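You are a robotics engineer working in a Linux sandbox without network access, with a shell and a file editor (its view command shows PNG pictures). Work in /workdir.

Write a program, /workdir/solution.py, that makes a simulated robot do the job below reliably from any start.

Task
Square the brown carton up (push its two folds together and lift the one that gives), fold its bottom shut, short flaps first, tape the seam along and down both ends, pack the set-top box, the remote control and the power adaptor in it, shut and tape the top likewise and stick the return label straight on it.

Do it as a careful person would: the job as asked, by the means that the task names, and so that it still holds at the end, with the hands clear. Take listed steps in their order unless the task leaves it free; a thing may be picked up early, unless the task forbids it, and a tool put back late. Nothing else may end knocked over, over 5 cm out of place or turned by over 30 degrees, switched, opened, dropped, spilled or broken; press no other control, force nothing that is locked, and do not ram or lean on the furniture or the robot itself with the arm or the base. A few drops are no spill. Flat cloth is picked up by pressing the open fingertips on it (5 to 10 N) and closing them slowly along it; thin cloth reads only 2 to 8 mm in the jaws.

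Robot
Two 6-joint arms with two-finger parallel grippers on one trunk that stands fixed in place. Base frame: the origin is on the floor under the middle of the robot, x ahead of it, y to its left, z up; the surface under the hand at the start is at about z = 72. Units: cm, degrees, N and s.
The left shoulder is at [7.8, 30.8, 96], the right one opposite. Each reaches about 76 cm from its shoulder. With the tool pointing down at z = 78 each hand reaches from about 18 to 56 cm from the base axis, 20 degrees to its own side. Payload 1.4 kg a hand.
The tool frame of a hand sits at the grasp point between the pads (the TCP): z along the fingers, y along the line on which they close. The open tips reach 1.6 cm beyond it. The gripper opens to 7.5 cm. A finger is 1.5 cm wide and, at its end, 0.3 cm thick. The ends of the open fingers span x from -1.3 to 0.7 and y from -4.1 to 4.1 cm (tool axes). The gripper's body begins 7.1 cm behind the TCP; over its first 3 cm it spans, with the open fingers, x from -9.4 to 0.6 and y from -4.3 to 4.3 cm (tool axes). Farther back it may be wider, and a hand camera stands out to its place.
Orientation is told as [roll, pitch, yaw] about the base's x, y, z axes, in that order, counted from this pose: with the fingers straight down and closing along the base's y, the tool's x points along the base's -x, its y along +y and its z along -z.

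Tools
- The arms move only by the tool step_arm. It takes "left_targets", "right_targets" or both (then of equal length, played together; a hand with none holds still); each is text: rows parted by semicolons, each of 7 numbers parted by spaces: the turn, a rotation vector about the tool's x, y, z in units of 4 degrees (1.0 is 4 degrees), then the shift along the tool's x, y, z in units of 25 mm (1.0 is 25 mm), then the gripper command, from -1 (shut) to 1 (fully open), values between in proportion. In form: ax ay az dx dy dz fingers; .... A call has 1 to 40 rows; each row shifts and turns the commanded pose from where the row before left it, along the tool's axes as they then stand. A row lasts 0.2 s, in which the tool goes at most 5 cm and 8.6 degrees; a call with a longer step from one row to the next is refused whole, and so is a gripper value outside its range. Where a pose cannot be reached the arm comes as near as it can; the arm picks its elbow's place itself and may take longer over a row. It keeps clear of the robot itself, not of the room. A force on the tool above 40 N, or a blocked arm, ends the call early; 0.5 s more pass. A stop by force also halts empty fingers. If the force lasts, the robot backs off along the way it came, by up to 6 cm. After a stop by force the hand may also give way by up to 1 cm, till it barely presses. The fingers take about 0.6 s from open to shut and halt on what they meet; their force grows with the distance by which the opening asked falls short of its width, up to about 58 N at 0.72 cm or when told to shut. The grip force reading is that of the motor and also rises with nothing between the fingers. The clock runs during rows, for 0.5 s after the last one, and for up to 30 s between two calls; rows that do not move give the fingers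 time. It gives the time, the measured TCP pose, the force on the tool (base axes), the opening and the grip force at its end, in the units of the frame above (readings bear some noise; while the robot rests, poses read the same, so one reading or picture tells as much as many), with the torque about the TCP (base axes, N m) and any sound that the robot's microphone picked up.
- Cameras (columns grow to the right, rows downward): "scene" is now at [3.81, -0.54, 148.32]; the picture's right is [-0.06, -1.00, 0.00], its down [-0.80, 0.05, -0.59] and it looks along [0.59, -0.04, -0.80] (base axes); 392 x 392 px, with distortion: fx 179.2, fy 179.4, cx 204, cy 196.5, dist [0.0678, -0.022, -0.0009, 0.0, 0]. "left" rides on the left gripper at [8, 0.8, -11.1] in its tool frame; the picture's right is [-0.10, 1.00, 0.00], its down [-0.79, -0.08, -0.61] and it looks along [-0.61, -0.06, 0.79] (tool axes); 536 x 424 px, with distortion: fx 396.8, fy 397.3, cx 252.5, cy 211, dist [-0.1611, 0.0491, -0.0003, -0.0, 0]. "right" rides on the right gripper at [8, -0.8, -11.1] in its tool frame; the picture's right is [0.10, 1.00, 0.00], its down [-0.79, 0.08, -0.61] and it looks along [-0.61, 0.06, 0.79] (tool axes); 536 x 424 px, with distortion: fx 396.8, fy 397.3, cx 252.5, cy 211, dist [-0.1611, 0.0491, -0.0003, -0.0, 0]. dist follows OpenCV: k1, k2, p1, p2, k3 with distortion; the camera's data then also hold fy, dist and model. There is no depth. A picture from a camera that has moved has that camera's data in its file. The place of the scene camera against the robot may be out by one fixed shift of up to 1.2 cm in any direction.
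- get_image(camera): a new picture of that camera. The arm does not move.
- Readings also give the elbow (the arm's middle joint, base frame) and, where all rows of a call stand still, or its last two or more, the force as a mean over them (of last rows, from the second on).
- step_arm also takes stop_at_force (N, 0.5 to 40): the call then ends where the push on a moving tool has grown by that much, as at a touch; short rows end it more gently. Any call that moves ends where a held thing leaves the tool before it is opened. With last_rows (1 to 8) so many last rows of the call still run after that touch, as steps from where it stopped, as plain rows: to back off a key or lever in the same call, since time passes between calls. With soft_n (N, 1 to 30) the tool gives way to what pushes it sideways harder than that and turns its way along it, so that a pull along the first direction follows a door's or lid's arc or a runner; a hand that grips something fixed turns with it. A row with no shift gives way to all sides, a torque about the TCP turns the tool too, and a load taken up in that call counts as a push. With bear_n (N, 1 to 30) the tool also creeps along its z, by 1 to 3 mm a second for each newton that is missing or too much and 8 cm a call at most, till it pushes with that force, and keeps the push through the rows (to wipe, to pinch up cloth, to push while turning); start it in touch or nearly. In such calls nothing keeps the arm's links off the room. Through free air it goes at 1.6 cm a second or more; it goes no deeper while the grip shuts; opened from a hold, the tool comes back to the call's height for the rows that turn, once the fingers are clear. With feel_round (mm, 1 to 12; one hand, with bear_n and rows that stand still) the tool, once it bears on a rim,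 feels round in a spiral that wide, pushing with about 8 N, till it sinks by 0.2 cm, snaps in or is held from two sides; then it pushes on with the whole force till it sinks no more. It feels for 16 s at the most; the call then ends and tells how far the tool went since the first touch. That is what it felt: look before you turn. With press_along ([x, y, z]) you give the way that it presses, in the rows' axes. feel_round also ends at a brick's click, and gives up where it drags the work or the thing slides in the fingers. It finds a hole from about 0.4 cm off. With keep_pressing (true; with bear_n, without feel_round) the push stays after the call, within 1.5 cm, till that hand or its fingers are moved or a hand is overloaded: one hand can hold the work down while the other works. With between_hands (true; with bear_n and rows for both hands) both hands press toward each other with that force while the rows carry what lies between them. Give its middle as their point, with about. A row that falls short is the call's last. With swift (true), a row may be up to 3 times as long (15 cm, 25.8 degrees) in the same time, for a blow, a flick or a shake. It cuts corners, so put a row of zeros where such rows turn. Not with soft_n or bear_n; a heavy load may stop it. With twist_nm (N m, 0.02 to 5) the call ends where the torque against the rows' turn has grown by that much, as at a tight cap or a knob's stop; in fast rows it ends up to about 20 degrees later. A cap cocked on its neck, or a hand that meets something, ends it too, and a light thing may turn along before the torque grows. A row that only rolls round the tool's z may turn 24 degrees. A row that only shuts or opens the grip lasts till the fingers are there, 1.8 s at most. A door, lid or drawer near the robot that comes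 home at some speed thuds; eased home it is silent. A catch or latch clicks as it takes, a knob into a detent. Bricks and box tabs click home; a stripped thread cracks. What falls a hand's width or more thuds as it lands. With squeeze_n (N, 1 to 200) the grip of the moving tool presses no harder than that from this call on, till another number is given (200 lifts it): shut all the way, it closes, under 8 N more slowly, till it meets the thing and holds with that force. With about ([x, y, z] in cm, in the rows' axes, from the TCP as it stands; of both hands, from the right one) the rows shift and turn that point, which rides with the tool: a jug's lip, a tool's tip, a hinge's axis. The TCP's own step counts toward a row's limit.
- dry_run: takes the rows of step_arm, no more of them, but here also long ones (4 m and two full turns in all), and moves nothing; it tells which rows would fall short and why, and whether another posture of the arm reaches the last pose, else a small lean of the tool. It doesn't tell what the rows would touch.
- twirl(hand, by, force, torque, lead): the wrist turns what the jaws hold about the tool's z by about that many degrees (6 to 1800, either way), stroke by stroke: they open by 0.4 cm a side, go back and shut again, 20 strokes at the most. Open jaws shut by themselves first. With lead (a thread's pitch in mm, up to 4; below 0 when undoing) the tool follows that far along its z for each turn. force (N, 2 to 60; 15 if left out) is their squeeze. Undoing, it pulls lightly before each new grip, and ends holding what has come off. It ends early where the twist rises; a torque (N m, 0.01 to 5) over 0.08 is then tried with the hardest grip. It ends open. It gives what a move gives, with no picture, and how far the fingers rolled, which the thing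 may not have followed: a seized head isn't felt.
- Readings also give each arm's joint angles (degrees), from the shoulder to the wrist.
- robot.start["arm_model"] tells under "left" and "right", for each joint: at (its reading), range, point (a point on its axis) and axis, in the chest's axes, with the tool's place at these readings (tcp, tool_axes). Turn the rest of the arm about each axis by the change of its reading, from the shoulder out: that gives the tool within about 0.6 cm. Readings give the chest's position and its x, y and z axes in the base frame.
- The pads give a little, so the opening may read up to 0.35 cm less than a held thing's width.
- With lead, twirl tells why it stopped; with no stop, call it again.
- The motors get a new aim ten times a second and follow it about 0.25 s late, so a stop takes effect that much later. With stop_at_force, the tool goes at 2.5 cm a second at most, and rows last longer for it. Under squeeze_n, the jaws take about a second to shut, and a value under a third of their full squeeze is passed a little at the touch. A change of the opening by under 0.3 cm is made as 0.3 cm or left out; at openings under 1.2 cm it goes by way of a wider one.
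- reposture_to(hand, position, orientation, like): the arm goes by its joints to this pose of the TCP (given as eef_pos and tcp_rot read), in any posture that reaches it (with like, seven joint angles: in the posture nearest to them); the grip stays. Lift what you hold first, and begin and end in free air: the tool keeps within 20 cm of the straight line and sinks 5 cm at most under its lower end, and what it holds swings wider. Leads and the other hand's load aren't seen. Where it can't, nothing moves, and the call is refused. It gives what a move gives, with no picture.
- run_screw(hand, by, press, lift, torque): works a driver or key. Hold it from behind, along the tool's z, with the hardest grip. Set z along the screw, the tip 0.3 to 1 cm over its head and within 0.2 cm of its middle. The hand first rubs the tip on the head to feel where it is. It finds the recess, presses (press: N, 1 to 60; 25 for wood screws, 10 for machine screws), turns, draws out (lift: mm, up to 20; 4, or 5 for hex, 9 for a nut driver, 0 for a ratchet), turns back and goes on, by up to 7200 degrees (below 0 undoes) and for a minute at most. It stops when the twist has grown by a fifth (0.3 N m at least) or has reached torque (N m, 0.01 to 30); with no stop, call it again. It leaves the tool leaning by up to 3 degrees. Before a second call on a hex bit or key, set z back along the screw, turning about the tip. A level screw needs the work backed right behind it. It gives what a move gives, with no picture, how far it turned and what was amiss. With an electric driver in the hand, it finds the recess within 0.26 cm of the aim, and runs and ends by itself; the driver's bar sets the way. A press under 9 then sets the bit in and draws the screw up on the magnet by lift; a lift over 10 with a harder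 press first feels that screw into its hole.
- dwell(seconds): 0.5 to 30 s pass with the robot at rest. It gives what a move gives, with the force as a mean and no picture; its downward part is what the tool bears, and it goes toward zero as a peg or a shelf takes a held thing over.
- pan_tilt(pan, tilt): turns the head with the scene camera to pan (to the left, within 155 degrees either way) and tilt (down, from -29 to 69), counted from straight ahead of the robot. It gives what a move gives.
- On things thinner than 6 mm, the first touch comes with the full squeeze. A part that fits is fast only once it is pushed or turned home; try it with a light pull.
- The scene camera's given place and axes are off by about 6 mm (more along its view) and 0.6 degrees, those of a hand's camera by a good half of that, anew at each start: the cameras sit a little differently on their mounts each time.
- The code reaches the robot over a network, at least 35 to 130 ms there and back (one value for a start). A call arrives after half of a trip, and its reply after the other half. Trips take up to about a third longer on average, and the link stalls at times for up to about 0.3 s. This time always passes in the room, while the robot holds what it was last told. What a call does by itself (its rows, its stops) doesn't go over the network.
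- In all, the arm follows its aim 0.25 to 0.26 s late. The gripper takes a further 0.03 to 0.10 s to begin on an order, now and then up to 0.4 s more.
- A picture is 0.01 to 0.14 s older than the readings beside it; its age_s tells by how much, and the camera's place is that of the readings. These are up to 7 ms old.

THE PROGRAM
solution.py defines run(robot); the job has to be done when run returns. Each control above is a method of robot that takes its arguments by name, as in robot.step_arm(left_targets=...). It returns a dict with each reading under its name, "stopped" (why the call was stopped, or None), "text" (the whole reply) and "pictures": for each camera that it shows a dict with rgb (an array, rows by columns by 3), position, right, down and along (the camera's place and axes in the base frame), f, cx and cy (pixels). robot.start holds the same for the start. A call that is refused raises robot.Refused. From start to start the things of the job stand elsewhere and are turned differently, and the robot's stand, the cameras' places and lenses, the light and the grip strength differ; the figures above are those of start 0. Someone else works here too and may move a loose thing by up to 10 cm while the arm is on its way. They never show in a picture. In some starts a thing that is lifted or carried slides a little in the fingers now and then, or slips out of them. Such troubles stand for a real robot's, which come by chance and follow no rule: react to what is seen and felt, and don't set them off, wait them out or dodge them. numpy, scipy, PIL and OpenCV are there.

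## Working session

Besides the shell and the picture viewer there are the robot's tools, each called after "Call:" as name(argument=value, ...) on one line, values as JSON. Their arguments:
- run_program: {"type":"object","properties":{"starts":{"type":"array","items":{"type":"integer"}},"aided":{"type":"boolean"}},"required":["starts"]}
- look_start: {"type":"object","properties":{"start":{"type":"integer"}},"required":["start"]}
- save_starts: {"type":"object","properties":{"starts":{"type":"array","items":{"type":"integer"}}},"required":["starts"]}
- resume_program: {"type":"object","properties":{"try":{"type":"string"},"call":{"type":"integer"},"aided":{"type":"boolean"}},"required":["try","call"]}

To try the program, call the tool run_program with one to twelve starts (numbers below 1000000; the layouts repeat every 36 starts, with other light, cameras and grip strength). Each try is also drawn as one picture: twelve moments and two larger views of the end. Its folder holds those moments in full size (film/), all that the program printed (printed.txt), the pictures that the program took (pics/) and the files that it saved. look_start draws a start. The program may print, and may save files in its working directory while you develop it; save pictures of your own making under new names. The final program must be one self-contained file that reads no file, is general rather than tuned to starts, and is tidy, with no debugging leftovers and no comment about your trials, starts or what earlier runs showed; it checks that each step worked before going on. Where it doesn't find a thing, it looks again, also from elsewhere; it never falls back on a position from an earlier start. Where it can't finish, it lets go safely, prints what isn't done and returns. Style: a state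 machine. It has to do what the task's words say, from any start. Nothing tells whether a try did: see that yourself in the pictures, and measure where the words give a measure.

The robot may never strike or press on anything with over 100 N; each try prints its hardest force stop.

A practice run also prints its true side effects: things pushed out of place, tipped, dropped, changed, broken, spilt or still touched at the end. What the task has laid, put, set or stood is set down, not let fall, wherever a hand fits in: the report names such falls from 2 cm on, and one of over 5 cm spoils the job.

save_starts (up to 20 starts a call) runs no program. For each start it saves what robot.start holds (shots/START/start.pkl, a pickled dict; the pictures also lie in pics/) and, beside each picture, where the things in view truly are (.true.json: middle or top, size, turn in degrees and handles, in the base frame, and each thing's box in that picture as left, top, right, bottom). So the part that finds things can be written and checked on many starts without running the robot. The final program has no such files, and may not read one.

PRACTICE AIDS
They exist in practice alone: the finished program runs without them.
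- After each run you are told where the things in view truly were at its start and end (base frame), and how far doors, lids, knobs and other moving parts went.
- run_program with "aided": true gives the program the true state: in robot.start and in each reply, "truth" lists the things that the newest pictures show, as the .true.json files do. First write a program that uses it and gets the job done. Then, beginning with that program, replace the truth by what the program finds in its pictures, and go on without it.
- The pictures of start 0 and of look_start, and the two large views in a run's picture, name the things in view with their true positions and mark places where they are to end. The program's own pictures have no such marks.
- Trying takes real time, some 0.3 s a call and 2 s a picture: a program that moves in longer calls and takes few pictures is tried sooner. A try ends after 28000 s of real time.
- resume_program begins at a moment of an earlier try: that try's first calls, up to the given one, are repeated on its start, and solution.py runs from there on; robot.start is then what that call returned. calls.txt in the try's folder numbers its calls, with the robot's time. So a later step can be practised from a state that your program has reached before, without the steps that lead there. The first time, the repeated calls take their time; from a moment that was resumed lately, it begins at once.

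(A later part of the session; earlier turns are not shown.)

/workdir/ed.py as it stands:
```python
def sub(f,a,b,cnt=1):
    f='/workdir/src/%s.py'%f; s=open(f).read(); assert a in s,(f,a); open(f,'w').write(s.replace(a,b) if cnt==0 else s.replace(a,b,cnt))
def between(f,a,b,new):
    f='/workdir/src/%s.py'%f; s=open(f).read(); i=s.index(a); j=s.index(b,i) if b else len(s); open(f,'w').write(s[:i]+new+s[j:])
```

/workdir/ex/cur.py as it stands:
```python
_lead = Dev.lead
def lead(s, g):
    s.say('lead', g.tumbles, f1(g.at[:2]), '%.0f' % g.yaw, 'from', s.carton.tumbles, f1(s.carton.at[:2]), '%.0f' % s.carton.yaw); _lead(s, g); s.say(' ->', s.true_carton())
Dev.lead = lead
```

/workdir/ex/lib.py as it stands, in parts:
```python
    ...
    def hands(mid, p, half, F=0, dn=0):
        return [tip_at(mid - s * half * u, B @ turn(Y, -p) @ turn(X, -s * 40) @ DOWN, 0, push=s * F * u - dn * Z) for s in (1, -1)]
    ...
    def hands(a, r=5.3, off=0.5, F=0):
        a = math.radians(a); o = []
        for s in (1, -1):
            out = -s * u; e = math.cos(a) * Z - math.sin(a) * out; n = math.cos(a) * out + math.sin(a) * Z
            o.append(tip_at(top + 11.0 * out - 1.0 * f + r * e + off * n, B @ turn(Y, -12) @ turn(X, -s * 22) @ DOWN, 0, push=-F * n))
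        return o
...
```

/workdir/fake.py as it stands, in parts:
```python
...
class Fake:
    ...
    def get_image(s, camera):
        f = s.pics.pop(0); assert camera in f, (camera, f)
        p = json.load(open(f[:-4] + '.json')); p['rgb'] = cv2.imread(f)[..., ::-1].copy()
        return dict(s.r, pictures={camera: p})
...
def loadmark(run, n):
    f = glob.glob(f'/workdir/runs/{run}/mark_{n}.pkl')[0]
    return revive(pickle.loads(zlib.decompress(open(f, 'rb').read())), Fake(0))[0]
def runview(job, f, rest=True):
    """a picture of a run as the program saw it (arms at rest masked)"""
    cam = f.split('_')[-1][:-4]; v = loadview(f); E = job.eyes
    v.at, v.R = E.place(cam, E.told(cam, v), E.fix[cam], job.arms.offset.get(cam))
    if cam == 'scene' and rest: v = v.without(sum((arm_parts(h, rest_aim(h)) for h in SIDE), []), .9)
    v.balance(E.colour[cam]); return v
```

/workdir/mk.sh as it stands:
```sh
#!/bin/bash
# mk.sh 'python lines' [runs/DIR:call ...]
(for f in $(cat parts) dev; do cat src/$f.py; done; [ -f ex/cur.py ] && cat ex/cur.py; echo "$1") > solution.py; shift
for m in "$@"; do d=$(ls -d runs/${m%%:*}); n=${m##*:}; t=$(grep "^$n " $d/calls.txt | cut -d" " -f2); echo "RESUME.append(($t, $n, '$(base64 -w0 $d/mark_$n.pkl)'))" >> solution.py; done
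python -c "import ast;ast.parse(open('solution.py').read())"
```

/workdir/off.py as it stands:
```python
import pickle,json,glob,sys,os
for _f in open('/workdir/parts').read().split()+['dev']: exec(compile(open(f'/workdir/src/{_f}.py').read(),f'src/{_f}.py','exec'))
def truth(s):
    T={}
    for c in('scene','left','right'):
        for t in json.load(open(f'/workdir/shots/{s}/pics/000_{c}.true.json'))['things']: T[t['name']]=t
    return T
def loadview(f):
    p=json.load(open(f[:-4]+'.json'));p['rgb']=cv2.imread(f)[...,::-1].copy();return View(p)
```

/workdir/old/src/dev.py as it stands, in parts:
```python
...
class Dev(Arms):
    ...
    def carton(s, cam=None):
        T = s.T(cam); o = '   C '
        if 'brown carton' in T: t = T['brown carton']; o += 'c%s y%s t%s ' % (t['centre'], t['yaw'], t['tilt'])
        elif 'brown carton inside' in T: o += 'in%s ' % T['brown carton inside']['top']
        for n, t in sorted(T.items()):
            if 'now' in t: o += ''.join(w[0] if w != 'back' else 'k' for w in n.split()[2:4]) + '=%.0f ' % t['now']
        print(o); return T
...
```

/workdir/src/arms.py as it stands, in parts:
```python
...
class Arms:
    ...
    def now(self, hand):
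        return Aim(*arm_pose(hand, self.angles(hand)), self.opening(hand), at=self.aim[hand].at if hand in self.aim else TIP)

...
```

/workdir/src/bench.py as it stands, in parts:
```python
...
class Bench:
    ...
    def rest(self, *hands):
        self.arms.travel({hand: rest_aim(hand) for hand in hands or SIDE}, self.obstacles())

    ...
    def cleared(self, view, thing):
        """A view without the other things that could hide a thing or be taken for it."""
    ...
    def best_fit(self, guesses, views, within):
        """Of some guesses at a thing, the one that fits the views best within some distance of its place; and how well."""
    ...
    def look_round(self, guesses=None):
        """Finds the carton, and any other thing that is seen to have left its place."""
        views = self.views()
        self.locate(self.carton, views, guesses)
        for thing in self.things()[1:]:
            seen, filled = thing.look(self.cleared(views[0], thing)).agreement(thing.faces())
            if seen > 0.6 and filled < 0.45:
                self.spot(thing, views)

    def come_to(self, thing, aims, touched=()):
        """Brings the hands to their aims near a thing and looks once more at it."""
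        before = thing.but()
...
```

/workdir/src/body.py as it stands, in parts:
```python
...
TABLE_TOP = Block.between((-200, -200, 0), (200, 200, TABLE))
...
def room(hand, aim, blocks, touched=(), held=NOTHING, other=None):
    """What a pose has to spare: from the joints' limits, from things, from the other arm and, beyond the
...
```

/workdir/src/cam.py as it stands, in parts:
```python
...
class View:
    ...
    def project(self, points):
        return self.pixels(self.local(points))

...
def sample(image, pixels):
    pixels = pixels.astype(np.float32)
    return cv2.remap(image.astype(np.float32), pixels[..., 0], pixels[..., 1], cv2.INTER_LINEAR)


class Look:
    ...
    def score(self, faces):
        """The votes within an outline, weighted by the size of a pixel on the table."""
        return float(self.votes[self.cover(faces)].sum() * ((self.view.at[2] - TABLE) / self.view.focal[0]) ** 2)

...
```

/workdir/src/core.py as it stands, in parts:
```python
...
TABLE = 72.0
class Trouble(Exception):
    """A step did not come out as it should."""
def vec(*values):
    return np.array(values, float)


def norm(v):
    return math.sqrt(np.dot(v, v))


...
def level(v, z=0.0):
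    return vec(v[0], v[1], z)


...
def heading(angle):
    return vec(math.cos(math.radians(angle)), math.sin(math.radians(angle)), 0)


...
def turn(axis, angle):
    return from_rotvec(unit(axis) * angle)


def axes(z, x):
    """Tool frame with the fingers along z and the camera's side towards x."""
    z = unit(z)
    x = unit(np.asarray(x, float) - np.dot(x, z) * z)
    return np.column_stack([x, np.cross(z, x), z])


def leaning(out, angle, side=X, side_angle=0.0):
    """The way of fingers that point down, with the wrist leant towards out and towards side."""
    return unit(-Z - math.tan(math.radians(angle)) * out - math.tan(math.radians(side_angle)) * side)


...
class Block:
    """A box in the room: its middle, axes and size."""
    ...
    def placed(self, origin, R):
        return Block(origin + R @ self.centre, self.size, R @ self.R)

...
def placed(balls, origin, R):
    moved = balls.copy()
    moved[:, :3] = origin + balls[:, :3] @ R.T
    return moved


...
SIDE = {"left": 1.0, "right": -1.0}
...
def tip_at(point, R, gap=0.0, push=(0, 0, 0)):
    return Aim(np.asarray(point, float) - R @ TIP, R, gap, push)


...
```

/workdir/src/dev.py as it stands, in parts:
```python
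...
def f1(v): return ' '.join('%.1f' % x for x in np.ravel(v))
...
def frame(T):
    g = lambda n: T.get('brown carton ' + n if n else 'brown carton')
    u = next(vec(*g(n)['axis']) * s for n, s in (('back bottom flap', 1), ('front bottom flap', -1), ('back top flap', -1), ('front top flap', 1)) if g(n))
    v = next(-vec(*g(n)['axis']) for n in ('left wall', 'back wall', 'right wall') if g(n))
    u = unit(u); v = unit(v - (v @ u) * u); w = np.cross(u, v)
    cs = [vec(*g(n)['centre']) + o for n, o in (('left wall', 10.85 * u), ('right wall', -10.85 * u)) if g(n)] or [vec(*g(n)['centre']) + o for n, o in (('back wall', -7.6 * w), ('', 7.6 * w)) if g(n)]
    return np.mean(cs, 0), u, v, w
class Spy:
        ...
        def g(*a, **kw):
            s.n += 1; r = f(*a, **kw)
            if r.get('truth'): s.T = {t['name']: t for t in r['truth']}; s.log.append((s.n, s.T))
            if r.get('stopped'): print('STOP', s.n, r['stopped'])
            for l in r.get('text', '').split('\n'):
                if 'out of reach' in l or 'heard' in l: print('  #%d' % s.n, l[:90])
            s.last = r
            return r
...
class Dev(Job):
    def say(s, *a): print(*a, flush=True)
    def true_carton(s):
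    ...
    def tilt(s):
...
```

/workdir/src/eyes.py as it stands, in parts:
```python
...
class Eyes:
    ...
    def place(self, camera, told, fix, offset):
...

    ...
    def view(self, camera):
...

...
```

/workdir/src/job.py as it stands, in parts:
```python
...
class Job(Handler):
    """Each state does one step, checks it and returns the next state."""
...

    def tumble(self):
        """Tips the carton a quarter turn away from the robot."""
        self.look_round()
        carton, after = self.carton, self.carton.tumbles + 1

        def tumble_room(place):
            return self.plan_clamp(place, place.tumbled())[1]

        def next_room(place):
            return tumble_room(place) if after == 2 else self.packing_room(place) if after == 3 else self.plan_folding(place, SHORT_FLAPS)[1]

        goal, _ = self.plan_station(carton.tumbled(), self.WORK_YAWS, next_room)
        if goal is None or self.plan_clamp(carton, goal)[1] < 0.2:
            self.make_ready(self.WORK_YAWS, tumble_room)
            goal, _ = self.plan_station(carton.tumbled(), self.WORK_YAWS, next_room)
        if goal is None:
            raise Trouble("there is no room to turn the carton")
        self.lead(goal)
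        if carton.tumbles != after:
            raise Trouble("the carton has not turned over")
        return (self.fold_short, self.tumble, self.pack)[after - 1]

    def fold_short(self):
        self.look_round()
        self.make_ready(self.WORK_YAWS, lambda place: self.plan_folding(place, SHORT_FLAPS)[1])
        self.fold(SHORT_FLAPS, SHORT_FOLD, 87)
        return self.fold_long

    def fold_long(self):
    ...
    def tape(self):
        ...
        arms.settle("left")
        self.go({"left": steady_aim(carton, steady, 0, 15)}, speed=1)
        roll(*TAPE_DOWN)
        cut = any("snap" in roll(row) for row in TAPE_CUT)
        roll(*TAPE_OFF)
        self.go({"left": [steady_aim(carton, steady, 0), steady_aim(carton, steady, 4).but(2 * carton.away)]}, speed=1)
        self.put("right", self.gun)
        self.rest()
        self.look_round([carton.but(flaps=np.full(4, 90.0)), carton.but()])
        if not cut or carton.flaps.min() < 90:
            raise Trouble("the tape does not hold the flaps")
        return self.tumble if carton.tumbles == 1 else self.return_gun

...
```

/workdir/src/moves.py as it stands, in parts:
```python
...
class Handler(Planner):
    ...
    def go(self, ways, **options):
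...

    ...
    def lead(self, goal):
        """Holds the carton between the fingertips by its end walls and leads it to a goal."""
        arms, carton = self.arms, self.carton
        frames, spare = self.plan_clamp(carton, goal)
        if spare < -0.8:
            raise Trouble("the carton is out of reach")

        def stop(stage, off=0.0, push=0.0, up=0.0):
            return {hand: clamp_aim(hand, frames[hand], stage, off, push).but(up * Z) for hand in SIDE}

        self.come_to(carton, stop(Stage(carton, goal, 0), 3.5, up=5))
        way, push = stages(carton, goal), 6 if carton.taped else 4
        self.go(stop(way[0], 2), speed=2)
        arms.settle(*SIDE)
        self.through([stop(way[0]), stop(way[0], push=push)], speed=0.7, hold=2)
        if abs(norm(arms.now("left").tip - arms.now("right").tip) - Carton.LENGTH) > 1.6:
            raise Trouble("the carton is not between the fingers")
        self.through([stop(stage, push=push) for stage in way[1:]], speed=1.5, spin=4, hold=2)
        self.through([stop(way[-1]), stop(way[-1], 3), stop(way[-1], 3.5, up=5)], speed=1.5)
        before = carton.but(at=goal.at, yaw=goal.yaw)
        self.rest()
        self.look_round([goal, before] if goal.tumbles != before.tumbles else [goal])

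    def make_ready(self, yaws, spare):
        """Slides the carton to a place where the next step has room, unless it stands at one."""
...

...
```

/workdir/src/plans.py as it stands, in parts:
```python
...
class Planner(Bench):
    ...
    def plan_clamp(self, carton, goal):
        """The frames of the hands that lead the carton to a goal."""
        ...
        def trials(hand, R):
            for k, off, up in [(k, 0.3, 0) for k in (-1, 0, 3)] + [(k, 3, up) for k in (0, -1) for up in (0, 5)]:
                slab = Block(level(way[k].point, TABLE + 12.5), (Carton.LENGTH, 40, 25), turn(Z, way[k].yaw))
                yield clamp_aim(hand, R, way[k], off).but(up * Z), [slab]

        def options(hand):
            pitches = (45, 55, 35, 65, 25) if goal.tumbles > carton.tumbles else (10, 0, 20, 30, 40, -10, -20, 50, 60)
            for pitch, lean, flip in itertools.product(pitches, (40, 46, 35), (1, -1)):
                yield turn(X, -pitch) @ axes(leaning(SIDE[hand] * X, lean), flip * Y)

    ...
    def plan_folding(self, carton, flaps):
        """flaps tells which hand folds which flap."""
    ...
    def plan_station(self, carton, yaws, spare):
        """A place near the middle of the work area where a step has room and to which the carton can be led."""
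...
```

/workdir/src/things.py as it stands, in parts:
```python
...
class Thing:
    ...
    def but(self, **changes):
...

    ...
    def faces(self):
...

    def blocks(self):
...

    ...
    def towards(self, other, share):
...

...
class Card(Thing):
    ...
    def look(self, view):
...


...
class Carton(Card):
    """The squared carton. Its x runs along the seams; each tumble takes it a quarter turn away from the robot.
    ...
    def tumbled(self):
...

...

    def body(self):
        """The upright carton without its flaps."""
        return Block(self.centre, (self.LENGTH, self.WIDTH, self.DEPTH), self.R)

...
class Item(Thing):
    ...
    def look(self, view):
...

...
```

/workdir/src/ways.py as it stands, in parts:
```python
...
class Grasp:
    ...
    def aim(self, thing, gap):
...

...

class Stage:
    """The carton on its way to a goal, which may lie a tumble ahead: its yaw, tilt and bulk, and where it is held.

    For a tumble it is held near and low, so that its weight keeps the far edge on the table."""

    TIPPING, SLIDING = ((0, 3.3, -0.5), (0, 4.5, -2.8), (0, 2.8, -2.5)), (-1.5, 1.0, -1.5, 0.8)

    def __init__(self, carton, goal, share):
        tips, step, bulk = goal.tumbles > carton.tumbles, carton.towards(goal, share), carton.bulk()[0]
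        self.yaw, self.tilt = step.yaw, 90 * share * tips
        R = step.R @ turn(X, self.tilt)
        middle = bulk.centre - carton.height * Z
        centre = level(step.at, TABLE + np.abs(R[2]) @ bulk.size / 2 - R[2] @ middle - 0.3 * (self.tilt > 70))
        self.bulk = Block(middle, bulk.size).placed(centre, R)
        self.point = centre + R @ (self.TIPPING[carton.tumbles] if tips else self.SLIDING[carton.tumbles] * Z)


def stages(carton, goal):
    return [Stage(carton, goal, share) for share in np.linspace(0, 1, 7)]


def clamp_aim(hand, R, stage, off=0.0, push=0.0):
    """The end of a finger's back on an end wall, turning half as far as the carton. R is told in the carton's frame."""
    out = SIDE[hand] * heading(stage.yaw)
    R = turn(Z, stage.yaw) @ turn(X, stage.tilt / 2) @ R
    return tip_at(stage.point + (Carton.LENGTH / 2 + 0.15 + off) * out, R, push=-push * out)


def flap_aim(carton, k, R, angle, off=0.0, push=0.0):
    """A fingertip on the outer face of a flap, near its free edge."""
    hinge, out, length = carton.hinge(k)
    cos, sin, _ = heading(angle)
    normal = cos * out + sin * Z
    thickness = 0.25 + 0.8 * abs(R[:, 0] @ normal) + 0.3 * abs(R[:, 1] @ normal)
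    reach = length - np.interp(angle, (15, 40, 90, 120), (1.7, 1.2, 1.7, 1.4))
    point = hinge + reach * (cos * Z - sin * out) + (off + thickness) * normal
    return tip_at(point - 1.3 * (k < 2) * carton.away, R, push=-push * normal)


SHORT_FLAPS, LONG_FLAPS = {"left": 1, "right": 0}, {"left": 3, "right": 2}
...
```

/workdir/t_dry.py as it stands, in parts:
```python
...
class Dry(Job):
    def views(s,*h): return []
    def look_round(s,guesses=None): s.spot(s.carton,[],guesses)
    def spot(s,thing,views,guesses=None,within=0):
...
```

Call:
resume_program(try="060_start14", call=189, aided=true)

```text
start 14: the program ran to its end; ended at 432 s after 65 calls; force stops 0; side effects: none; picture: runs/061_start14/film.png
truly, at the start (base frame, cm): brown carton middle [41.0, -13.4, 72.2], turned -88.0 degrees; set-top box middle [30.5, 11.8, 73.4], turned 117.0 degrees; brown carton inside top [36.8, -13.5, 79.8], turned -88.0 degrees; remote control middle [44.9, 20.1, 73.0], turned 17.0 degrees; power adaptor middle [47.5, 6.9, 73.5], turned 150.0 degrees; return label middle [62.3, 10.9, 79.5], turned -73.0 degrees; brown carton front bottom flap middle [32.3, -13.7, 72.2], turned to 0.0 degrees (shut 90.0, open 0.0); brown carton left bottom flap middle [32.6, -10.2, 72.8], turned to 0.0 degrees (shut 90.0, open 0.0); brown carton left wall middle [40.8, -9.9, 72.8], turned to 2.0 degrees (shut 90.0, open 0.0); brown carton back bottom flap middle [32.9, -28.7, 73.1], turned to 0.0 degrees (shut 90.0, open 0.0); brown carton back wall middle [41.6, -28.4, 73.1], turned to 178.0 degrees (shut 90.0, open 0.0); brown carton front top flap middle [49.6, -13.0, 72.2], turned to 0.0 degrees (shut 90.0, open 0.0); brown carton left top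 flap middle [49.1, -9.5, 72.8], turned to 0.0 degrees (shut 90.0, open 0.0); brown carton back top flap middle [50.2, -28.0, 73.1], turned to 0.0 degrees (shut 90.0, open 0.0); blue tape gun middle [51.7, -46.1, 74.9], turned -2.0 degrees; label feeder middle [65.4, 11.8, 75.7], turned -73.0 degrees
truly, at the end (base frame, cm): brown carton middle [47.5, -14.8, 87.5], turned -84.0 degrees; set-top box middle [30.5, 11.8, 73.4], turned 117.0 degrees; remote control middle [44.9, 20.1, 73.0], turned 17.0 degrees; power adaptor middle [47.5, 6.9, 73.5], turned 150.0 degrees; return label middle [62.3, 10.9, 79.5], turned -73.0 degrees; blue tape gun middle [33.6, -52.0, 74.9], turned 28.0 degrees; brown carton right top flap middle [40.4, -27.0, 79.9], turned to -0.4 degrees (shut 90.0, open 0.0); brown carton front top flap middle [38.9, -15.6, 87.5], turned to 0.9 degrees (shut 90.0, open 0.0); brown carton back top flap middle [38.9, -16.1, 72.2], turned to 1.0 degrees (shut 90.0, open 0.0)
truly, parts that move: brown carton front bottom flap turns from 90 (shut) to 0 (open) degrees: 0 at the start, 0 to 90.3 on the way, 90.2 at the end; brown carton left bottom flap turns from 90 (shut) to 0 (open) degrees: 0 at the start, 0 to 90.1 on the way, 89.9 at the end; brown carton left wall turns from 90 (shut) to 0 (open) degrees: 2 at the start, 2 to 87.8 on the way, 87.8 at the end; brown carton back bottom flap turns from 90 (shut) to 0 (open) degrees: 0 at the start, 0 to 90.3 on the way, 90.1 at the end; brown carton back wall turns from 90 (shut) to 0 (open) degrees: 178 at the start, 92.2 to 178 on the way, 92.2 at the end; brown carton front top flap turns from 90 (shut) to 0 (open) degrees: 0 at the start, 0 to 1.5 on the way, 0.9 at the end; brown carton left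 top flap turns from 90 (shut) to 0 (open) degrees: 0 at the start, 0 to 1.2 on the way, 1.2 at the end; brown carton back top flap turns from 90 (shut) to 0 (open) degrees: 0 at the start, 0 to 2.4 on the way, 1 at the end
lead 1 45.0 -15.0 95 from 1 45.0 -15.4 133
    c[45.3 -15.8 84.4] v[-0.0 0.0 -1.0] 88/87 f90,-,90,90
    c[45.2 -15.8 84.5] v[-0.0 0.0 -1.0] 88/87 f90,-,90,90
    c[45.2 -15.9 84.4] v[-0.0 0.0 -1.0] 88/87 f90,-,90,90
    c[45.2 -15.7 84.5] v[0.0 -0.0 -1.0] 88/87 f90,-,90,90
    c[45.2 -15.5 84.5] v[0.0 -0.0 -1.0] 88/87 f90,-,90,90
    c[45.1 -15.4 84.6] v[0.0 -0.0 -1.0] 88/87 f90,-,90,90
    c[45.1 -15.3 84.7] v[0.0 -0.0 -1.0] 88/87 f90,-,90,90
    c[45.0 -15.1 84.7] v[-0.0 -0.0 -1.0] 88/87 f90,-,90,90
    c[45.0 -15.2 84.4] v[-0.0 0.0 -1.0] 88/87 f90,-,90,90
    c[45.0 -15.2 84.4] v[-0.0 0.0 -1.0] 88/87 f90,-,90,90
    c[45.0 -15.2 84.4] v[-0.0 0.0 -1.0] 88/87 f90,-,90,90
 -> T1 @45,-15,96 e[-0.2 0.7 0.0 1.7] w88/87 f-,-,90,90
lead 2 45.0 -15.0 95 from 1 44.8 -14.8 96
    c[45.3 -15.6 84.4] v[-0.0 0.0 -1.0] 88/87 f90,-,90,90
    c[45.2 -15.5 84.4] v[-0.0 0.0 -1.0] 88/87 f90,-,90,90
    c[44.8 -15.3 86.0] v[-0.2 -0.1 -1.0] 88/87 f90,-,90,90
    c[44.8 -15.4 86.9] v[-0.5 -0.1 -0.9] 88/87 f90,-,90,90
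    c[45.0 -15.6 86.5] v[-0.7 -0.1 -0.7] 88/87 f90,-,90,90
    c[45.5 -15.5 86.2] v[-0.7 -0.1 -0.7] 88/87 f90,-,90,90
    c[46.6 -15.5 85.3] v[-0.7 -0.1 -0.7] 88/87 f90,-,90,90
    c[47.5 -15.3 84.7] v[-0.8 -0.1 -0.6] 88/87 f90,-,90,-
    c[46.8 -15.2 79.8] v[-1.0 -0.1 -0.0] 88/87 f90,-,90,-
    c[46.8 -15.2 79.8] v[-1.0 -0.1 -0.0] 88/87 f90,-,90,-
    c[46.8 -15.2 79.8] v[-1.0 -0.1 -0.0] 88/87 f90,-,90,-
 -> T2 @47,-15,96 e[-0.3 0.8 -0.1 0.1] w88/90 f-,-0,1,1
189 tumble: T2 @47,-15,96 e[-0.3 0.8 -0.1 0.1] w88/90 f-,-0,1,1
```

```bash
cd /workdir && cat >> ex/cur.py <<'E'
def _tilt(s):
    try: c, u, v, w = frame(s.arms.robot.T); c = c + s.gauge
    except Exception: return '?'
    M = np.array([u, v, w]); o = 'c[%s] t%.0f' % (f1(c), math.degrees(math.atan2(-v @ s.carton.away, -v[2])))
    for h in SIDE: o += ' %s[%s] e[%s] F[%s]' % (h[0], f1(M @ (s.arms.now(h).tip - c)), f1(s.arms.now(h).tip - s.arms.aim[h].tip), ' '.join('%.0f' % x for x in s.arms.reply[h + '_force']))
    return o
Dev.tilt = _tilt
def through(s, stops, **o):
    if s.name in SLOW and s.slow and len(stops) > 3:
        for x in stops: s.go(x, **{k: v for k, v in o.items() if k != 'hold'}); s.arms.robot.get_image(camera='scene'); s.say('   ', s.tilt())
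    else: Job.through(s, stops, **o)
Dev.through = through
def lead(s, g):
    s.slow = g.tumbles > s.carton.tumbles
    s.say('lead', g.tumbles, f1(g.at[:2]), '%.0f' % g.yaw, 'from', s.carton.tumbles, f1(s.carton.at[:2]), '%.0f' % s.carton.yaw); _lead(s, g); s.say(' ->', s.true_carton())
Dev.lead = lead
E
python - <<'E'
from ed import *
sub('ways','''turn(X, stage.tilt / 2) @ R''','''turn(X, np.interp(stage.tilt, (15, 60), (0, 45))) @ R''')
E
./mk.sh "STOP_AT=[('tumble',3),('pack',1)]; TRACE=(); SLOW=('tumble',)" 060_start14:189
```

```text
(no output)
```

Call:
resume_program(try="060_start14", call=189, aided=true)

```text
start 14: the program ran to its end; ended at 456 s after 67 calls; force stops 0; side effects: none; picture: runs/062_start14/film.png
truly, at the start (base frame, cm): brown carton middle [41.0, -13.4, 72.2], turned -88.0 degrees; set-top box middle [30.5, 11.8, 73.4], turned 117.0 degrees; brown carton inside top [36.8, -13.5, 79.8], turned -88.0 degrees; remote control middle [44.9, 20.1, 73.0], turned 17.0 degrees; power adaptor middle [47.5, 6.9, 73.5], turned 150.0 degrees; return label middle [62.3, 10.9, 79.5], turned -73.0 degrees; brown carton front bottom flap middle [32.3, -13.7, 72.2], turned to 0.0 degrees (shut 90.0, open 0.0); brown carton left bottom flap middle [32.6, -10.2, 72.8], turned to 0.0 degrees (shut 90.0, open 0.0); brown carton left wall middle [40.8, -9.9, 72.8], turned to 2.0 degrees (shut 90.0, open 0.0); brown carton back bottom flap middle [32.9, -28.7, 73.1], turned to 0.0 degrees (shut 90.0, open 0.0); brown carton back wall middle [41.6, -28.4, 73.1], turned to 178.0 degrees (shut 90.0, open 0.0); brown carton front top flap middle [49.6, -13.0, 72.2], turned to 0.0 degrees (shut 90.0, open 0.0); brown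 carton left top flap middle [49.1, -9.5, 72.8], turned to 0.0 degrees (shut 90.0, open 0.0); brown carton back top flap middle [50.2, -28.0, 73.1], turned to 0.0 degrees (shut 90.0, open 0.0); blue tape gun middle [51.7, -46.1, 74.9], turned -2.0 degrees; label feeder middle [65.4, 11.8, 75.7], turned -73.0 degrees
truly, at the end (base frame, cm): brown carton middle [55.5, -13.7, 77.0], turned -85.0 degrees; set-top box middle [30.5, 11.8, 73.4], turned 117.0 degrees; remote control middle [44.9, 20.1, 73.0], turned 17.0 degrees; power adaptor middle [47.5, 6.9, 73.5], turned 150.0 degrees; return label middle [62.3, 10.9, 79.5], turned -73.0 degrees; blue tape gun middle [33.6, -52.0, 74.9], turned 28.0 degrees; brown carton right top flap middle [48.8, -25.7, 85.2], turned to 0.3 degrees (shut 90.0, open 0.0); brown carton right wall middle [48.8, -25.8, 77.0], turned to 87.8 degrees (shut 90.0, open 0.0); brown carton back top flap middle [40.3, -15.5, 85.6], turned to 1.0 degrees (shut 90.0, open 0.0); brown carton back wall middle [40.3, -15.5, 77.0], turned to 92.2 degrees (shut 90.0, open 0.0); brown carton right bottom flap middle [48.4, -22.0, 72.6], turned to 89.9 degrees (shut 90.0, open 0.0)
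truly, parts that move: brown carton front bottom flap turns from 90 (shut) to 0 (open) degrees: 0 at the start, 0 to 90.2 on the way, 90.2 at the end; brown carton left bottom flap turns from 90 (shut) to 0 (open) degrees: 0 at the start, 0 to 90 on the way, 89.9 at the end; brown carton left wall turns from 90 (shut) to 0 (open) degrees: 2 at the start, 2 to 87.8 on the way, 87.8 at the end; brown carton back bottom flap turns from 90 (shut) to 0 (open) degrees: 0 at the start, 0 to 90.3 on the way, 90.1 at the end; brown carton back wall turns from 90 (shut) to 0 (open) degrees: 178 at the start, 92.2 to 178 on the way, 92.2 at the end; brown carton front top flap turns from 90 (shut) to 0 (open) degrees: 0 at the start, 0 to 1.5 on the way, 0.8 at the end; brown carton left top flap turns from 90 (shut) to 0 (open) degrees: 0 at the start, 0 to 1.1 on the way, 1.1 at the end; brown carton back top flap turns from 90 (shut) to 0 (open) degrees: 0 at the start, 0 to 1.1 on the way, 1 at the end
lead 1 45.0 -15.0 95 from 1 45.0 -15.4 133
 -> T1 @45,-15,97 e[-0.2 0.7 0.0 1.4] w88/87 f-,-,90,90
lead 2 45.0 -15.0 95 from 1 45.0 -14.9 97
    c[44.8 -15.3 85.9] t11 l[-11.7 2.6 -4.7] e[-0.1 0.4 -0.6] F[-1 7 -3] r[10.9 2.7 -4.1] e[-0.3 0.2 -0.1] F[3 -6 -3]
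    c[45.0 -15.4 86.8] t26 l[-11.7 2.8 -4.5] e[-0.1 0.2 -0.5] F[-5 7 -3] r[10.8 2.7 -4.2] e[-0.0 0.1 -0.1] F[-5 -4 -0]
    c[45.2 -15.4 86.6] t40 l[-11.6 3.0 -4.5] e[-0.0 0.1 -0.4] F[-5 8 -1] r[10.8 2.7 -4.2] e[0.0 0.1 -0.1] F[-6 -5 -1]
    c[45.6 -15.3 86.1] t46 l[-11.6 3.0 -4.4] e[0.0 0.1 -0.2] F[-4 7 -0] r[10.8 2.6 -4.4] e[0.3 0.1 0.1] F[-7 -5 -0]
    c[46.3 -15.3 85.4] t47 l[-11.6 3.0 -4.4] e[-0.1 0.0 0.5] F[-6 8 2] r[10.8 2.7 -4.2] e[0.3 0.0 0.6] F[-4 -6 3]
    c[47.5 -15.1 85.0] t52 l[-11.6 4.2 -2.9] e[0.1 -0.0 0.7] F[-8 9 2] r[10.8 4.1 -2.9] e[0.4 -0.0 0.8] F[-4 -6 4]
 -> T2 @49,-14,98 e[-0.2 0.9 -0.1 0.4] w88/90 f-,0,1,-
189 tumble: T2 @49,-14,98 e[-0.2 0.9 -0.1 0.4] w88/90 f-,0,1,-
lead 3 45.0 -15.0 95 from 2 49.3 -13.8 98
    c[48.7 -14.4 80.9] t101 l[-11.3 1.7 2.5] e[0.6 0.2 -0.0] F[4 4 -5] r[11.2 3.0 2.5] e[-0.3 -0.0 -0.5] F[3 -5 -3]
    c[48.1 -14.3 81.5] t119 l[-11.3 1.7 2.6] e[0.5 0.3 -0.2] F[-2 6 -2] r[11.1 3.0 2.6] e[-0.2 0.1 0.0] F[-5 -5 0]
    c[47.3 -14.5 81.5] t133 l[-11.3 1.6 2.8] e[0.5 0.3 -0.2] F[-6 10 2] r[11.1 3.1 2.6] e[-0.3 0.1 0.0] F[-6 -4 0]
    c[46.6 -14.5 80.7] t150 l[-11.3 1.6 2.9] e[0.4 0.3 -0.3] F[-7 8 -0] r[11.1 3.2 2.5] e[-0.3 0.3 0.2] F[-7 -4 2]
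    c[46.4 -14.6 80.3] t150 l[-11.2 1.6 2.9] e[0.7 0.3 -0.1] F[0 8 1] r[11.2 2.6 2.7] e[-0.1 0.3 0.4] F[2 -5 2]
    c[46.3 -14.8 80.1] t150 l[-11.3 1.4 3.0] e[0.8 0.3 0.3] F[-1 7 2] r[11.1 1.8 3.1] e[-0.1 0.2 0.6] F[1 -6 3]
 -> T3 @47,-14,98 e[-0.4 0.8 0.2 3.0] w88/90 f-,0,-,1
230 tumble: T3 @47,-14,98 e[-0.4 0.8 0.2 3.0] w88/90 f-,0,-,1
```

```bash
cd /workdir && python - <<'E'
from ed import *
between('ways','class Stage:','def flap_aim','''class Stage:
    """The carton on its way to a goal, which may lie a tumble ahead: its yaw, its bulk and where it is held.

    For a tumble it is held near and low and lifted clear, so that its weight swings it half of the way and the
    hands' turn does the rest; it comes down moving forward, which lets the table tip it on."""

    TIPPING, SLIDING = ((0, 3.3, -0.5), (0, 5, -2.8), (0, 2.9, -3.2)), (-1.5, 1.0, -1.5, 0.8)
    TILT, TURN, BACK = (0, 18, 40, 60, 75, 80, 90), (0, 0, 10, 28, 45, 45, 45), (0, 0.5, 1.5, 2.5, 3.5, 2.5, 0)

    def __init__(self, carton, goal, k):
        tips, bulk = goal.tumbles > carton.tumbles, carton.bulk()[0]
        step = carton.towards(goal, min(1.0, k / (4 if tips else 6)))
        self.yaw, self.turn, R = step.yaw, tips * self.TURN[k], step.R @ turn(X, tips * self.TILT[k])
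        middle, point = bulk.centre - carton.height * Z, self.TIPPING[carton.tumbles] if tips else self.SLIDING[carton.tumbles] * Z
        height = np.abs(R[2]) @ bulk.size / 2 - R[2] @ middle - 0.3 * tips * (k == 6)
        if tips and k in (2, 3, 4):
            height = norm((point - middle + bulk.size / 2)[1:]) + 0.9 - R[2] @ point
        centre = level(step.at - tips * self.BACK[k] * step.away, TABLE + height)
        self.bulk, self.point = Block(middle, bulk.size).placed(centre, R), centre + R @ point


def stages(carton, goal):
    return [Stage(carton, goal, k) for k in range(len(Stage.TILT))]


def clamp_aim(hand, R, stage, off=0.0, push=0.0):
    """The end of a finger's back on an end wall. R is told in the carton's frame."""
    out = SIDE[hand] * heading(stage.yaw)
    R = turn(Z, stage.yaw) @ turn(X, stage.turn) @ R
    return tip_at(stage.point + (Carton.LENGTH / 2 + 0.15 + off) * out, R, push=-push * out)


''')
sub('plans','for k in (-1, 0, 3)]','for k in (-1, 0, 2, 4)]')
E
./mk.sh "STOP_AT=[('tumble',3),('pack',1)]; TRACE=(); SLOW=('tumble',)" 060_start14:189
python - <<'E'
from fake import *
job=loadmark('060_start14',189)
for n,at,yaw,T in ((227,(45,-15.4),133,1),(242,(45,-15),96,1),(253,(58,-8),96,2),(270,(38,-15),94,3),(284,(36,-15),94,3)):
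    v=runview(job,'runs/060_start14/pics/%d_scene.png'%n); o=''
    for k in (1,2,3):
        c=job.carton.but(at=vec(*at,0),yaw=yaw,tumbles=k,flaps=np.full(4,90.*(k==1)),skew=0)
        c,q=job.best_fit([c],[job.cleared(v,job.carton)],14)[::-1][::-1]
        b=c.blocks()[0]
        P=np.array([[b.centre+b.R@vec(x,y,b.size[2]/2) for x in np.linspace(-8,8,9)] for y in (-5,-4,-1,0,1,4,5)])
        L,W=(sample(i,v.project(P)) for i in (v.light,v.warmth))
        o+=' |T%d %s q%.2f s%.0f L%.2f/%.2f dW%.2f'%(k,f1(c.at[:2]),q,c.look(v).score(c.faces()),np.percentile(L,20),np.median(L),np.median(W[2:5])-np.median(W[[0,1,5,6]]))
    print(n,T,o)
E
```

```text
227 1  |T1 45.3 -15.6 q0.92 s421 L0.62/0.78 dW0.39 |T2 48.6 -13.8 q0.89 s405 L0.62/0.76 dW0.36 |T3 45.4 -15.6 q0.92 s422 L0.63/0.77 dW0.39
242 1  |T1 45.3 -14.9 q0.92 s432 L0.62/0.77 dW0.39 |T2 49.1 -14.9 q0.92 s433 L0.63/0.76 dW0.37 |T3 45.5 -15.0 q0.91 s428 L0.62/0.78 dW0.39
253 2  |T1 65.1 -12.9 q0.83 s319 L0.07/0.15 dW0.02 |T2 70.3 -12.0 q0.84 s321 L0.08/0.15 dW0.01 |T3 65.2 -13.2 q0.84 s322 L0.08/0.15 dW0.04
270 3  |T1 37.1 -15.3 q0.92 s462 L0.07/0.13 dW0.02 |T2 41.4 -15.0 q0.91 s452 L0.07/0.11 dW0.02 |T3 37.2 -15.1 q0.92 s460 L0.08/0.12 dW0.02
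284 3  |T1 36.5 -15.3 q0.93 s469 L0.08/0.13 dW0.00 |T2 40.7 -14.9 q0.90 s455 L0.07/0.12 dW-0.02 |T3 36.4 -15.1 q0.93 s469 L0.08/0.12 dW0.00
```

Call:
resume_program(try="060_start14", call=189, aided=true)

```text
start 14: the program ran to its end; ended at 461 s after 70 calls; force stops 0; side effects: none; picture: runs/063_start14/film.png
truly, at the start (base frame, cm): brown carton middle [41.0, -13.4, 72.2], turned -88.0 degrees; set-top box middle [30.5, 11.8, 73.4], turned 117.0 degrees; brown carton inside top [36.8, -13.5, 79.8], turned -88.0 degrees; remote control middle [44.9, 20.1, 73.0], turned 17.0 degrees; power adaptor middle [47.5, 6.9, 73.5], turned 150.0 degrees; return label middle [62.3, 10.9, 79.5], turned -73.0 degrees; brown carton front bottom flap middle [32.3, -13.7, 72.2], turned to 0.0 degrees (shut 90.0, open 0.0); brown carton left bottom flap middle [32.6, -10.2, 72.8], turned to 0.0 degrees (shut 90.0, open 0.0); brown carton left wall middle [40.8, -9.9, 72.8], turned to 2.0 degrees (shut 90.0, open 0.0); brown carton back bottom flap middle [32.9, -28.7, 73.1], turned to 0.0 degrees (shut 90.0, open 0.0); brown carton back wall middle [41.6, -28.4, 73.1], turned to 178.0 degrees (shut 90.0, open 0.0); brown carton front top flap middle [49.6, -13.0, 72.2], turned to 0.0 degrees (shut 90.0, open 0.0); brown carton left top flap middle [49.1, -9.5, 72.8], turned to 0.0 degrees (shut 90.0, open 0.0); brown carton back top flap middle [50.2, -28.0, 73.1], turned to 0.0 degrees (shut 90.0, open 0.0); blue tape gun middle [51.7, -46.1, 74.9], turned -2.0 degrees; label feeder middle [65.4, 11.8, 75.7], turned -73.0 degrees
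truly, at the end (base frame, cm): brown carton middle [36.9, -15.1, 72.2], turned -86.0 degrees; set-top box middle [30.5, 11.8, 73.4], turned 117.0 degrees; brown carton inside top [32.7, -15.4, 79.8], turned -86.0 degrees; remote control middle [44.9, 20.1, 73.0], turned 17.0 degrees; power adaptor middle [47.5, 6.9, 73.5], turned 150.0 degrees; return label middle [62.3, 10.9, 79.5], turned -73.0 degrees; blue tape gun middle [33.6, -52.0, 74.9], turned 28.0 degrees; brown carton right top flap middle [45.9, -25.9, 79.8], turned to 1.1 degrees (shut 90.0, open 0.0); brown carton back bottom flap middle [32.1, -16.0, 83.7], turned to 90.1 degrees (shut 90.0, open 0.0); brown carton back wall middle [36.9, -15.7, 87.5], turned to 92.2 degrees (shut 90.0, open 0.0); brown carton front bottom flap middle [32.1, -15.4, 76.0], turned to 90.2 degrees (shut 90.0, open 0.0); brown carton back top flap middle [45.5, -15.0, 87.5], turned to 0.9 degrees (shut 90.0, open 0.0)
truly, parts that move: brown carton front bottom flap turns from 90 (shut) to 0 (open) degrees: 0 at the start, 0 to 90.2 on the way, 90.2 at the end; brown carton left bottom flap turns from 90 (shut) to 0 (open) degrees: 0 at the start, 0 to 90 on the way, 89.9 at the end; brown carton left wall turns from 90 (shut) to 0 (open) degrees: 2 at the start, 2 to 87.8 on the way, 87.8 at the end; brown carton back bottom flap turns from 90 (shut) to 0 (open) degrees: 0 at the start, 0 to 90.3 on the way, 90.1 at the end; brown carton back wall turns from 90 (shut) to 0 (open) degrees: 178 at the start, 92.2 to 178 on the way, 92.2 at the end; brown carton front top flap turns from 90 (shut) to 0 (open) degrees: 0 at the start, 0 to 4.6 on the way, 1.1 at the end; brown carton left top flap turns from 90 (shut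) to 0 (open) degrees: 0 at the start, 0 to 1.3 on the way, 1.3 at the end; brown carton back top flap turns from 90 (shut) to 0 (open) degrees: 0 at the start, 0 to 0.9 on the way, 0.9 at the end
lead 1 45.0 -15.0 95 from 1 45.0 -15.4 133
 -> T1 @45,-15,97 e[-0.2 0.7 0.0 1.4] w88/87 f-,-,90,90
lead 2 45.0 -15.0 95 from 1 44.8 -14.8 97
    c[44.5 -15.6 86.3] t15 l[-11.7 2.7 -5.2] e[0.2 0.1 -0.3] F[1 4 -4] r[10.9 2.5 -4.4] e[0.2 -0.1 0.3] F[4 -6 -2]
    c[36.2 -16.2 83.3] t133 l[-11.7 2.6 -4.6] e[0.2 0.2 -0.4] F[-2 5 -3] r[10.8 2.3 -5.8] e[-0.1 0.0 0.3] F[-3 -2 -3]
    c[35.0 -16.2 83.8] t144 l[-11.6 2.6 -4.5] e[0.1 0.1 -0.5] F[-5 9 -1] r[10.8 2.5 -5.7] e[0.0 0.0 0.2] F[-5 -5 -1]
    c[35.4 -16.1 83.5] t140 l[-11.6 2.5 -4.4] e[0.1 0.1 -0.5] F[-5 8 -1] r[10.8 2.7 -5.8] e[0.0 0.0 0.2] F[-4 -5 0]
    c[36.9 -15.9 80.8] t138 l[-11.6 2.6 -4.5] e[0.0 0.1 -0.5] F[-6 8 -0] r[10.8 2.6 -5.7] e[0.0 0.1 0.4] F[-4 -5 1]
    c[39.0 -15.7 79.9] t153 l[-11.6 2.6 -4.5] e[0.1 0.1 -0.2] F[-6 9 0] r[10.8 2.6 -5.6] e[0.0 0.1 0.3] F[-6 -6 -0]
 -> T1 @40,-15,103 e[-0.7 0.5 7.5 4.6] w88/87 f-,90,-,-
tumble: the carton has not turned over
189 tumble: T1 @40,-15,103 e[-0.7 0.5 7.5 4.6] w88/87 f-,90,-,-
lead 2 45.0 -15.0 95 from 1 39.7 -15.3 104
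    c[38.9 -15.4 79.0] t-165 l[-11.3 5.1 5.3] e[0.2 0.2 -0.0] F[-4 7 -4] r[11.2 4.8 4.4] e[-0.0 0.0 -0.0] F[2 -5 -4]
    c[35.9 -15.9 81.8] t-138 l[-11.2 5.2 5.4] e[0.2 0.2 -0.1] F[-5 9 -2] r[11.2 5.1 4.5] e[-0.1 0.1 -0.0] F[-1 -5 -3]
    c[34.6 -15.8 81.8] t-119 l[-11.2 5.0 5.3] e[0.2 0.1 -0.0] F[-8 9 -1] r[11.3 5.1 4.9] e[-0.0 0.1 -0.1] F[-6 -4 -2]
    c[33.8 -15.7 82.5] t-104 l[-11.2 5.0 5.3] e[0.2 0.2 -0.0] F[-4 7 -1] r[11.2 5.5 5.2] e[0.0 0.2 -0.1] F[-5 -5 -2]
    c[34.8 -15.7 80.5] t-98 l[-11.2 5.1 5.3] e[0.4 0.1 0.2] F[-9 9 0] r[11.2 5.3 5.2] e[0.3 0.1 0.1] F[-3 -4 1]
    c[36.2 -15.5 80.2] t-85 l[-11.1 5.2 5.4] e[-0.3 0.1 0.7] F[-11 10 2] r[11.2 5.4 5.2] e[-0.4 0.1 0.4] F[-7 -4 1]
 -> T2 @44,-15,95 e[7.3 1.0 -0.1 1.0] w88/90 f-,1,-,1
234 tumble: T2 @44,-15,95 e[7.3 1.0 -0.1 1.0] w88/90 f-,1,-,1
```

```bash
cd /workdir && python - <<'E'
from fake import *
job=loadmark('060_start14',189)
blocks=[TABLE_TOP]
for z in (79.8,83.3,87.5):
  for x,y in ((35,-15),(40,-15),(45,-15),(50,-15),(40,-5),(40,-25)):
    o=''
    for hand in SIDE:
        best=None
        for lean,flip in itertools.product((35,40,46),(1,-1)):
            ok=[]
            for pitch in range(-60,91,5):
                R=turn(Z,92)@turn(X,-pitch)@axes(leaning(SIDE[hand]*X,lean),flip*Y)
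                a=tip_at(vec(x,y,z)+11.3*SIDE[hand]*heading(92),R)
                slab=Block(vec(x,y,TABLE+12.5),(22.1,40,25),turn(Z,92))
                if room(hand,a,blocks,[slab])>0.4: ok.append(pitch)
            if ok and lean==40: o+=' %s f%d [%d..%d n%d]'%(hand[0],flip,ok[0],ok[-1],len(ok)*5-5)
    print(z,x,y,o)
E
```

```text
79.8 35 -15  l f1 [-55..65 n120] r f1 [-30..70 n100]
79.8 40 -15  l f1 [-40..70 n110] r f1 [-20..70 n90]
79.8 45 -15  l f1 [-25..70 n95] r f1 [-10..70 n80]
79.8 50 -15  l f1 [-10..70 n80] r f1 [-5..70 n75]
79.8 40 -5  l f1 [-40..65 n105] r f1 [-30..65 n95]
79.8 40 -25  l f1 [-30..70 n100] r f1 [-10..70 n80]
83.3 35 -15  l f1 [-55..70 n125] r f1 [-25..75 n100]
83.3 40 -15  l f1 [-40..75 n115] r f1 [-20..75 n95]
83.3 45 -15  l f1 [-25..80 n105] r f1 [-10..80 n90]
83.3 50 -15  l f1 [-5..85 n90] r f1 [0..80 n80]
83.3 40 -5  l f1 [-40..70 n110] r f1 [-25..70 n95]
83.3 40 -25  l f1 [-25..85 n110] r f1 [-5..85 n90]
87.5 35 -15  l f1 [-50..80 n130] r f1 [-20..75 n95]
87.5 40 -15  l f1 [-35..80 n115] r f1 [-10..80 n90]
87.5 45 -15  l f1 [-20..85 n105] r f1 [-5..80 n85]
87.5 50 -15  l f1 [-5..90 n95] r f1 [5..85 n80]
87.5 40 -5  l f1 [-35..75 n110] r f1 [-20..75 n95]
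87.5 40 -25  l f1 [-25..90 n115] r f1 [0..85 n85]
```

```bash
cd /workdir && python - <<'E'
from ed import *
between('ways','class Stage:','def clamp_aim','''class Stage:
    """The carton on its way to a goal, which may lie a tumble ahead: its yaw, its bulk and where it is held.

    For a tumble it is held by its centre of mass, where it follows the turn of the hands. It comes down on an
    edge while moving forward, so that the table tips it the rest of the way."""

    TIPPING, SLIDING = ((0, 0.5, 0), (0, 1.0, -1.2), (0, 1.5, -0.6)), (-1.5, 1.0, -1.5, 0.8)
    TURNS, RUN_UPS = (75, 66, 66), (8, 5, 4)
    TUMBLE = ((0, 0, 0), (0.2, 0.6, 0.25), (0.45, 0.9, 0.5), (0.75, 0.9, 0.75), (1, 0.7, 1), (1, 0, 0.5), (1, -0.3, 0))

    def __init__(self, carton, goal, k):
        bulk, point = carton.bulk()[0], self.SLIDING[carton.tumbles] * Z
        step, self.turn, tilt, lift, back = carton.towards(goal, k / 6), 0.0, 0.0, 0.0, 0.0
        if goal.tumbles > carton.tumbles:
            share, lift, back = self.TUMBLE[k] * vec(1, 1, self.RUN_UPS[carton.tumbles])
            step, self.turn, point = carton.towards(goal, share), share * self.TURNS[carton.tumbles], self.TIPPING[carton.tumbles]
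            tilt = np.interp(k, (4, 5, 6), (self.turn, 0.65 * self.turn + 31.5, 90))
        R, middle = step.R @ turn(X, tilt), bulk.centre - carton.height * Z
        centre = level(step.at - back * step.away, TABLE + np.abs(R[2]) @ bulk.size / 2 - R[2] @ middle + lift)
        self.yaw, self.bulk, self.point = step.yaw, Block(middle, bulk.size).placed(centre, R), centre + R @ point


def stages(carton, goal):
    return [Stage(carton, goal, k) for k in range(len(Stage.TUMBLE))]


''')
sub('plans','pitches = (45, 55, 35, 65, 25) if','pitches = (60, 55, 65, 50, 70, 45) if')
sub('things','''    def body(self):''','''    def top_in(self, view):
        """What a view shows on top of the carton: an "open" mouth, a "taped" seam or "plain" card."""
        block = self.blocks()[0]
        pixels = view.project(block.centre + np.array([[(x, y, block.size[2] / 2) for x in range(-8, 9, 2)]
                                                       for y in (-1, 0, 1, -5, -4, 4, 5)]) @ block.R.T)
        warmth = sample(view.warmth, pixels)
        if np.percentile(sample(view.light, pixels), 20) < 0.25:
            return "open"
        return "taped" if np.median(warmth[:3]) - np.median(warmth[3:]) > 0.17 else "plain"

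    def body(self):''')
sub('bench','''                self.spot(thing, views)

''','''                self.spot(thing, views)
        return views[0]

''')
sub('moves','''        before = carton.but(at=goal.at, yaw=goal.yaw)
        self.rest()
        self.look_round([goal, before] if goal.tumbles != before.tumbles else [goal])
''','''        vars(carton).update(at=goal.at, yaw=goal.yaw)
        self.rest()
''')
sub('moves','''                self.lead(goal)
''','''                self.lead(goal)
                self.look_round()
''')
between('job','    def tumble(self):','    def fold_short','''    def tumble(self):
        """Looks how the carton lies, and tips it a quarter turn away from the robot unless the right end is up."""
        carton = self.carton
        if not carton.taped:
            self.look_round([carton.but(tumbles=k) for k in (0, 1)])
        else:
            tumbles = ("taped", "plain", "open").index(carton.top_in(self.look_round())) + 1
            self.look_round([carton.but(tumbles=tumbles, skew=0.0, flaps=np.full(4, 90.0 * (tumbles == 1)))])
        if carton.tumbles == (3 if carton.taped else 1):
            return self.pack if carton.taped else self.fold_short

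        def tumble_room(place):
            return self.plan_clamp(place, place.tumbled())[1]

        def short_room(place):
            return self.plan_folding(place, SHORT_FLAPS)[1]

        next_room = (short_room, tumble_room, self.packing_room)[carton.tumbles]
        goal, _ = self.plan_station(carton.tumbled(), self.WORK_YAWS, next_room)
        if goal is None or self.plan_clamp(carton, goal)[1] < 0.2:
            self.make_ready(self.WORK_YAWS, tumble_room)
            goal, _ = self.plan_station(carton.tumbled(), self.WORK_YAWS, next_room)
        if goal is None:
            raise Trouble("there is no room to turn the carton")
        self.lead(goal)
        return self.tumble

''')
sub('job','''        self.look_round([carton.but(flaps=np.full(4, 90.0)), carton.but()])
        if not cut or carton.flaps.min() < 90:
            raise Trouble("the tape does not hold the flaps")
''','''        if carton.top_in(self.look_round()) != "taped":
            raise Trouble("the tape does not hold the flaps")
        carton.flaps = np.full(4, 90.0)
        if not cut:
            raise Trouble("the tape's end is loose")
''')
E
./mk.sh "STOP_AT=[('tumble',5),('pack',1)]; TRACE=(); SLOW=('tumble',)" 060_start14:189
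```

```text
(no output)
```

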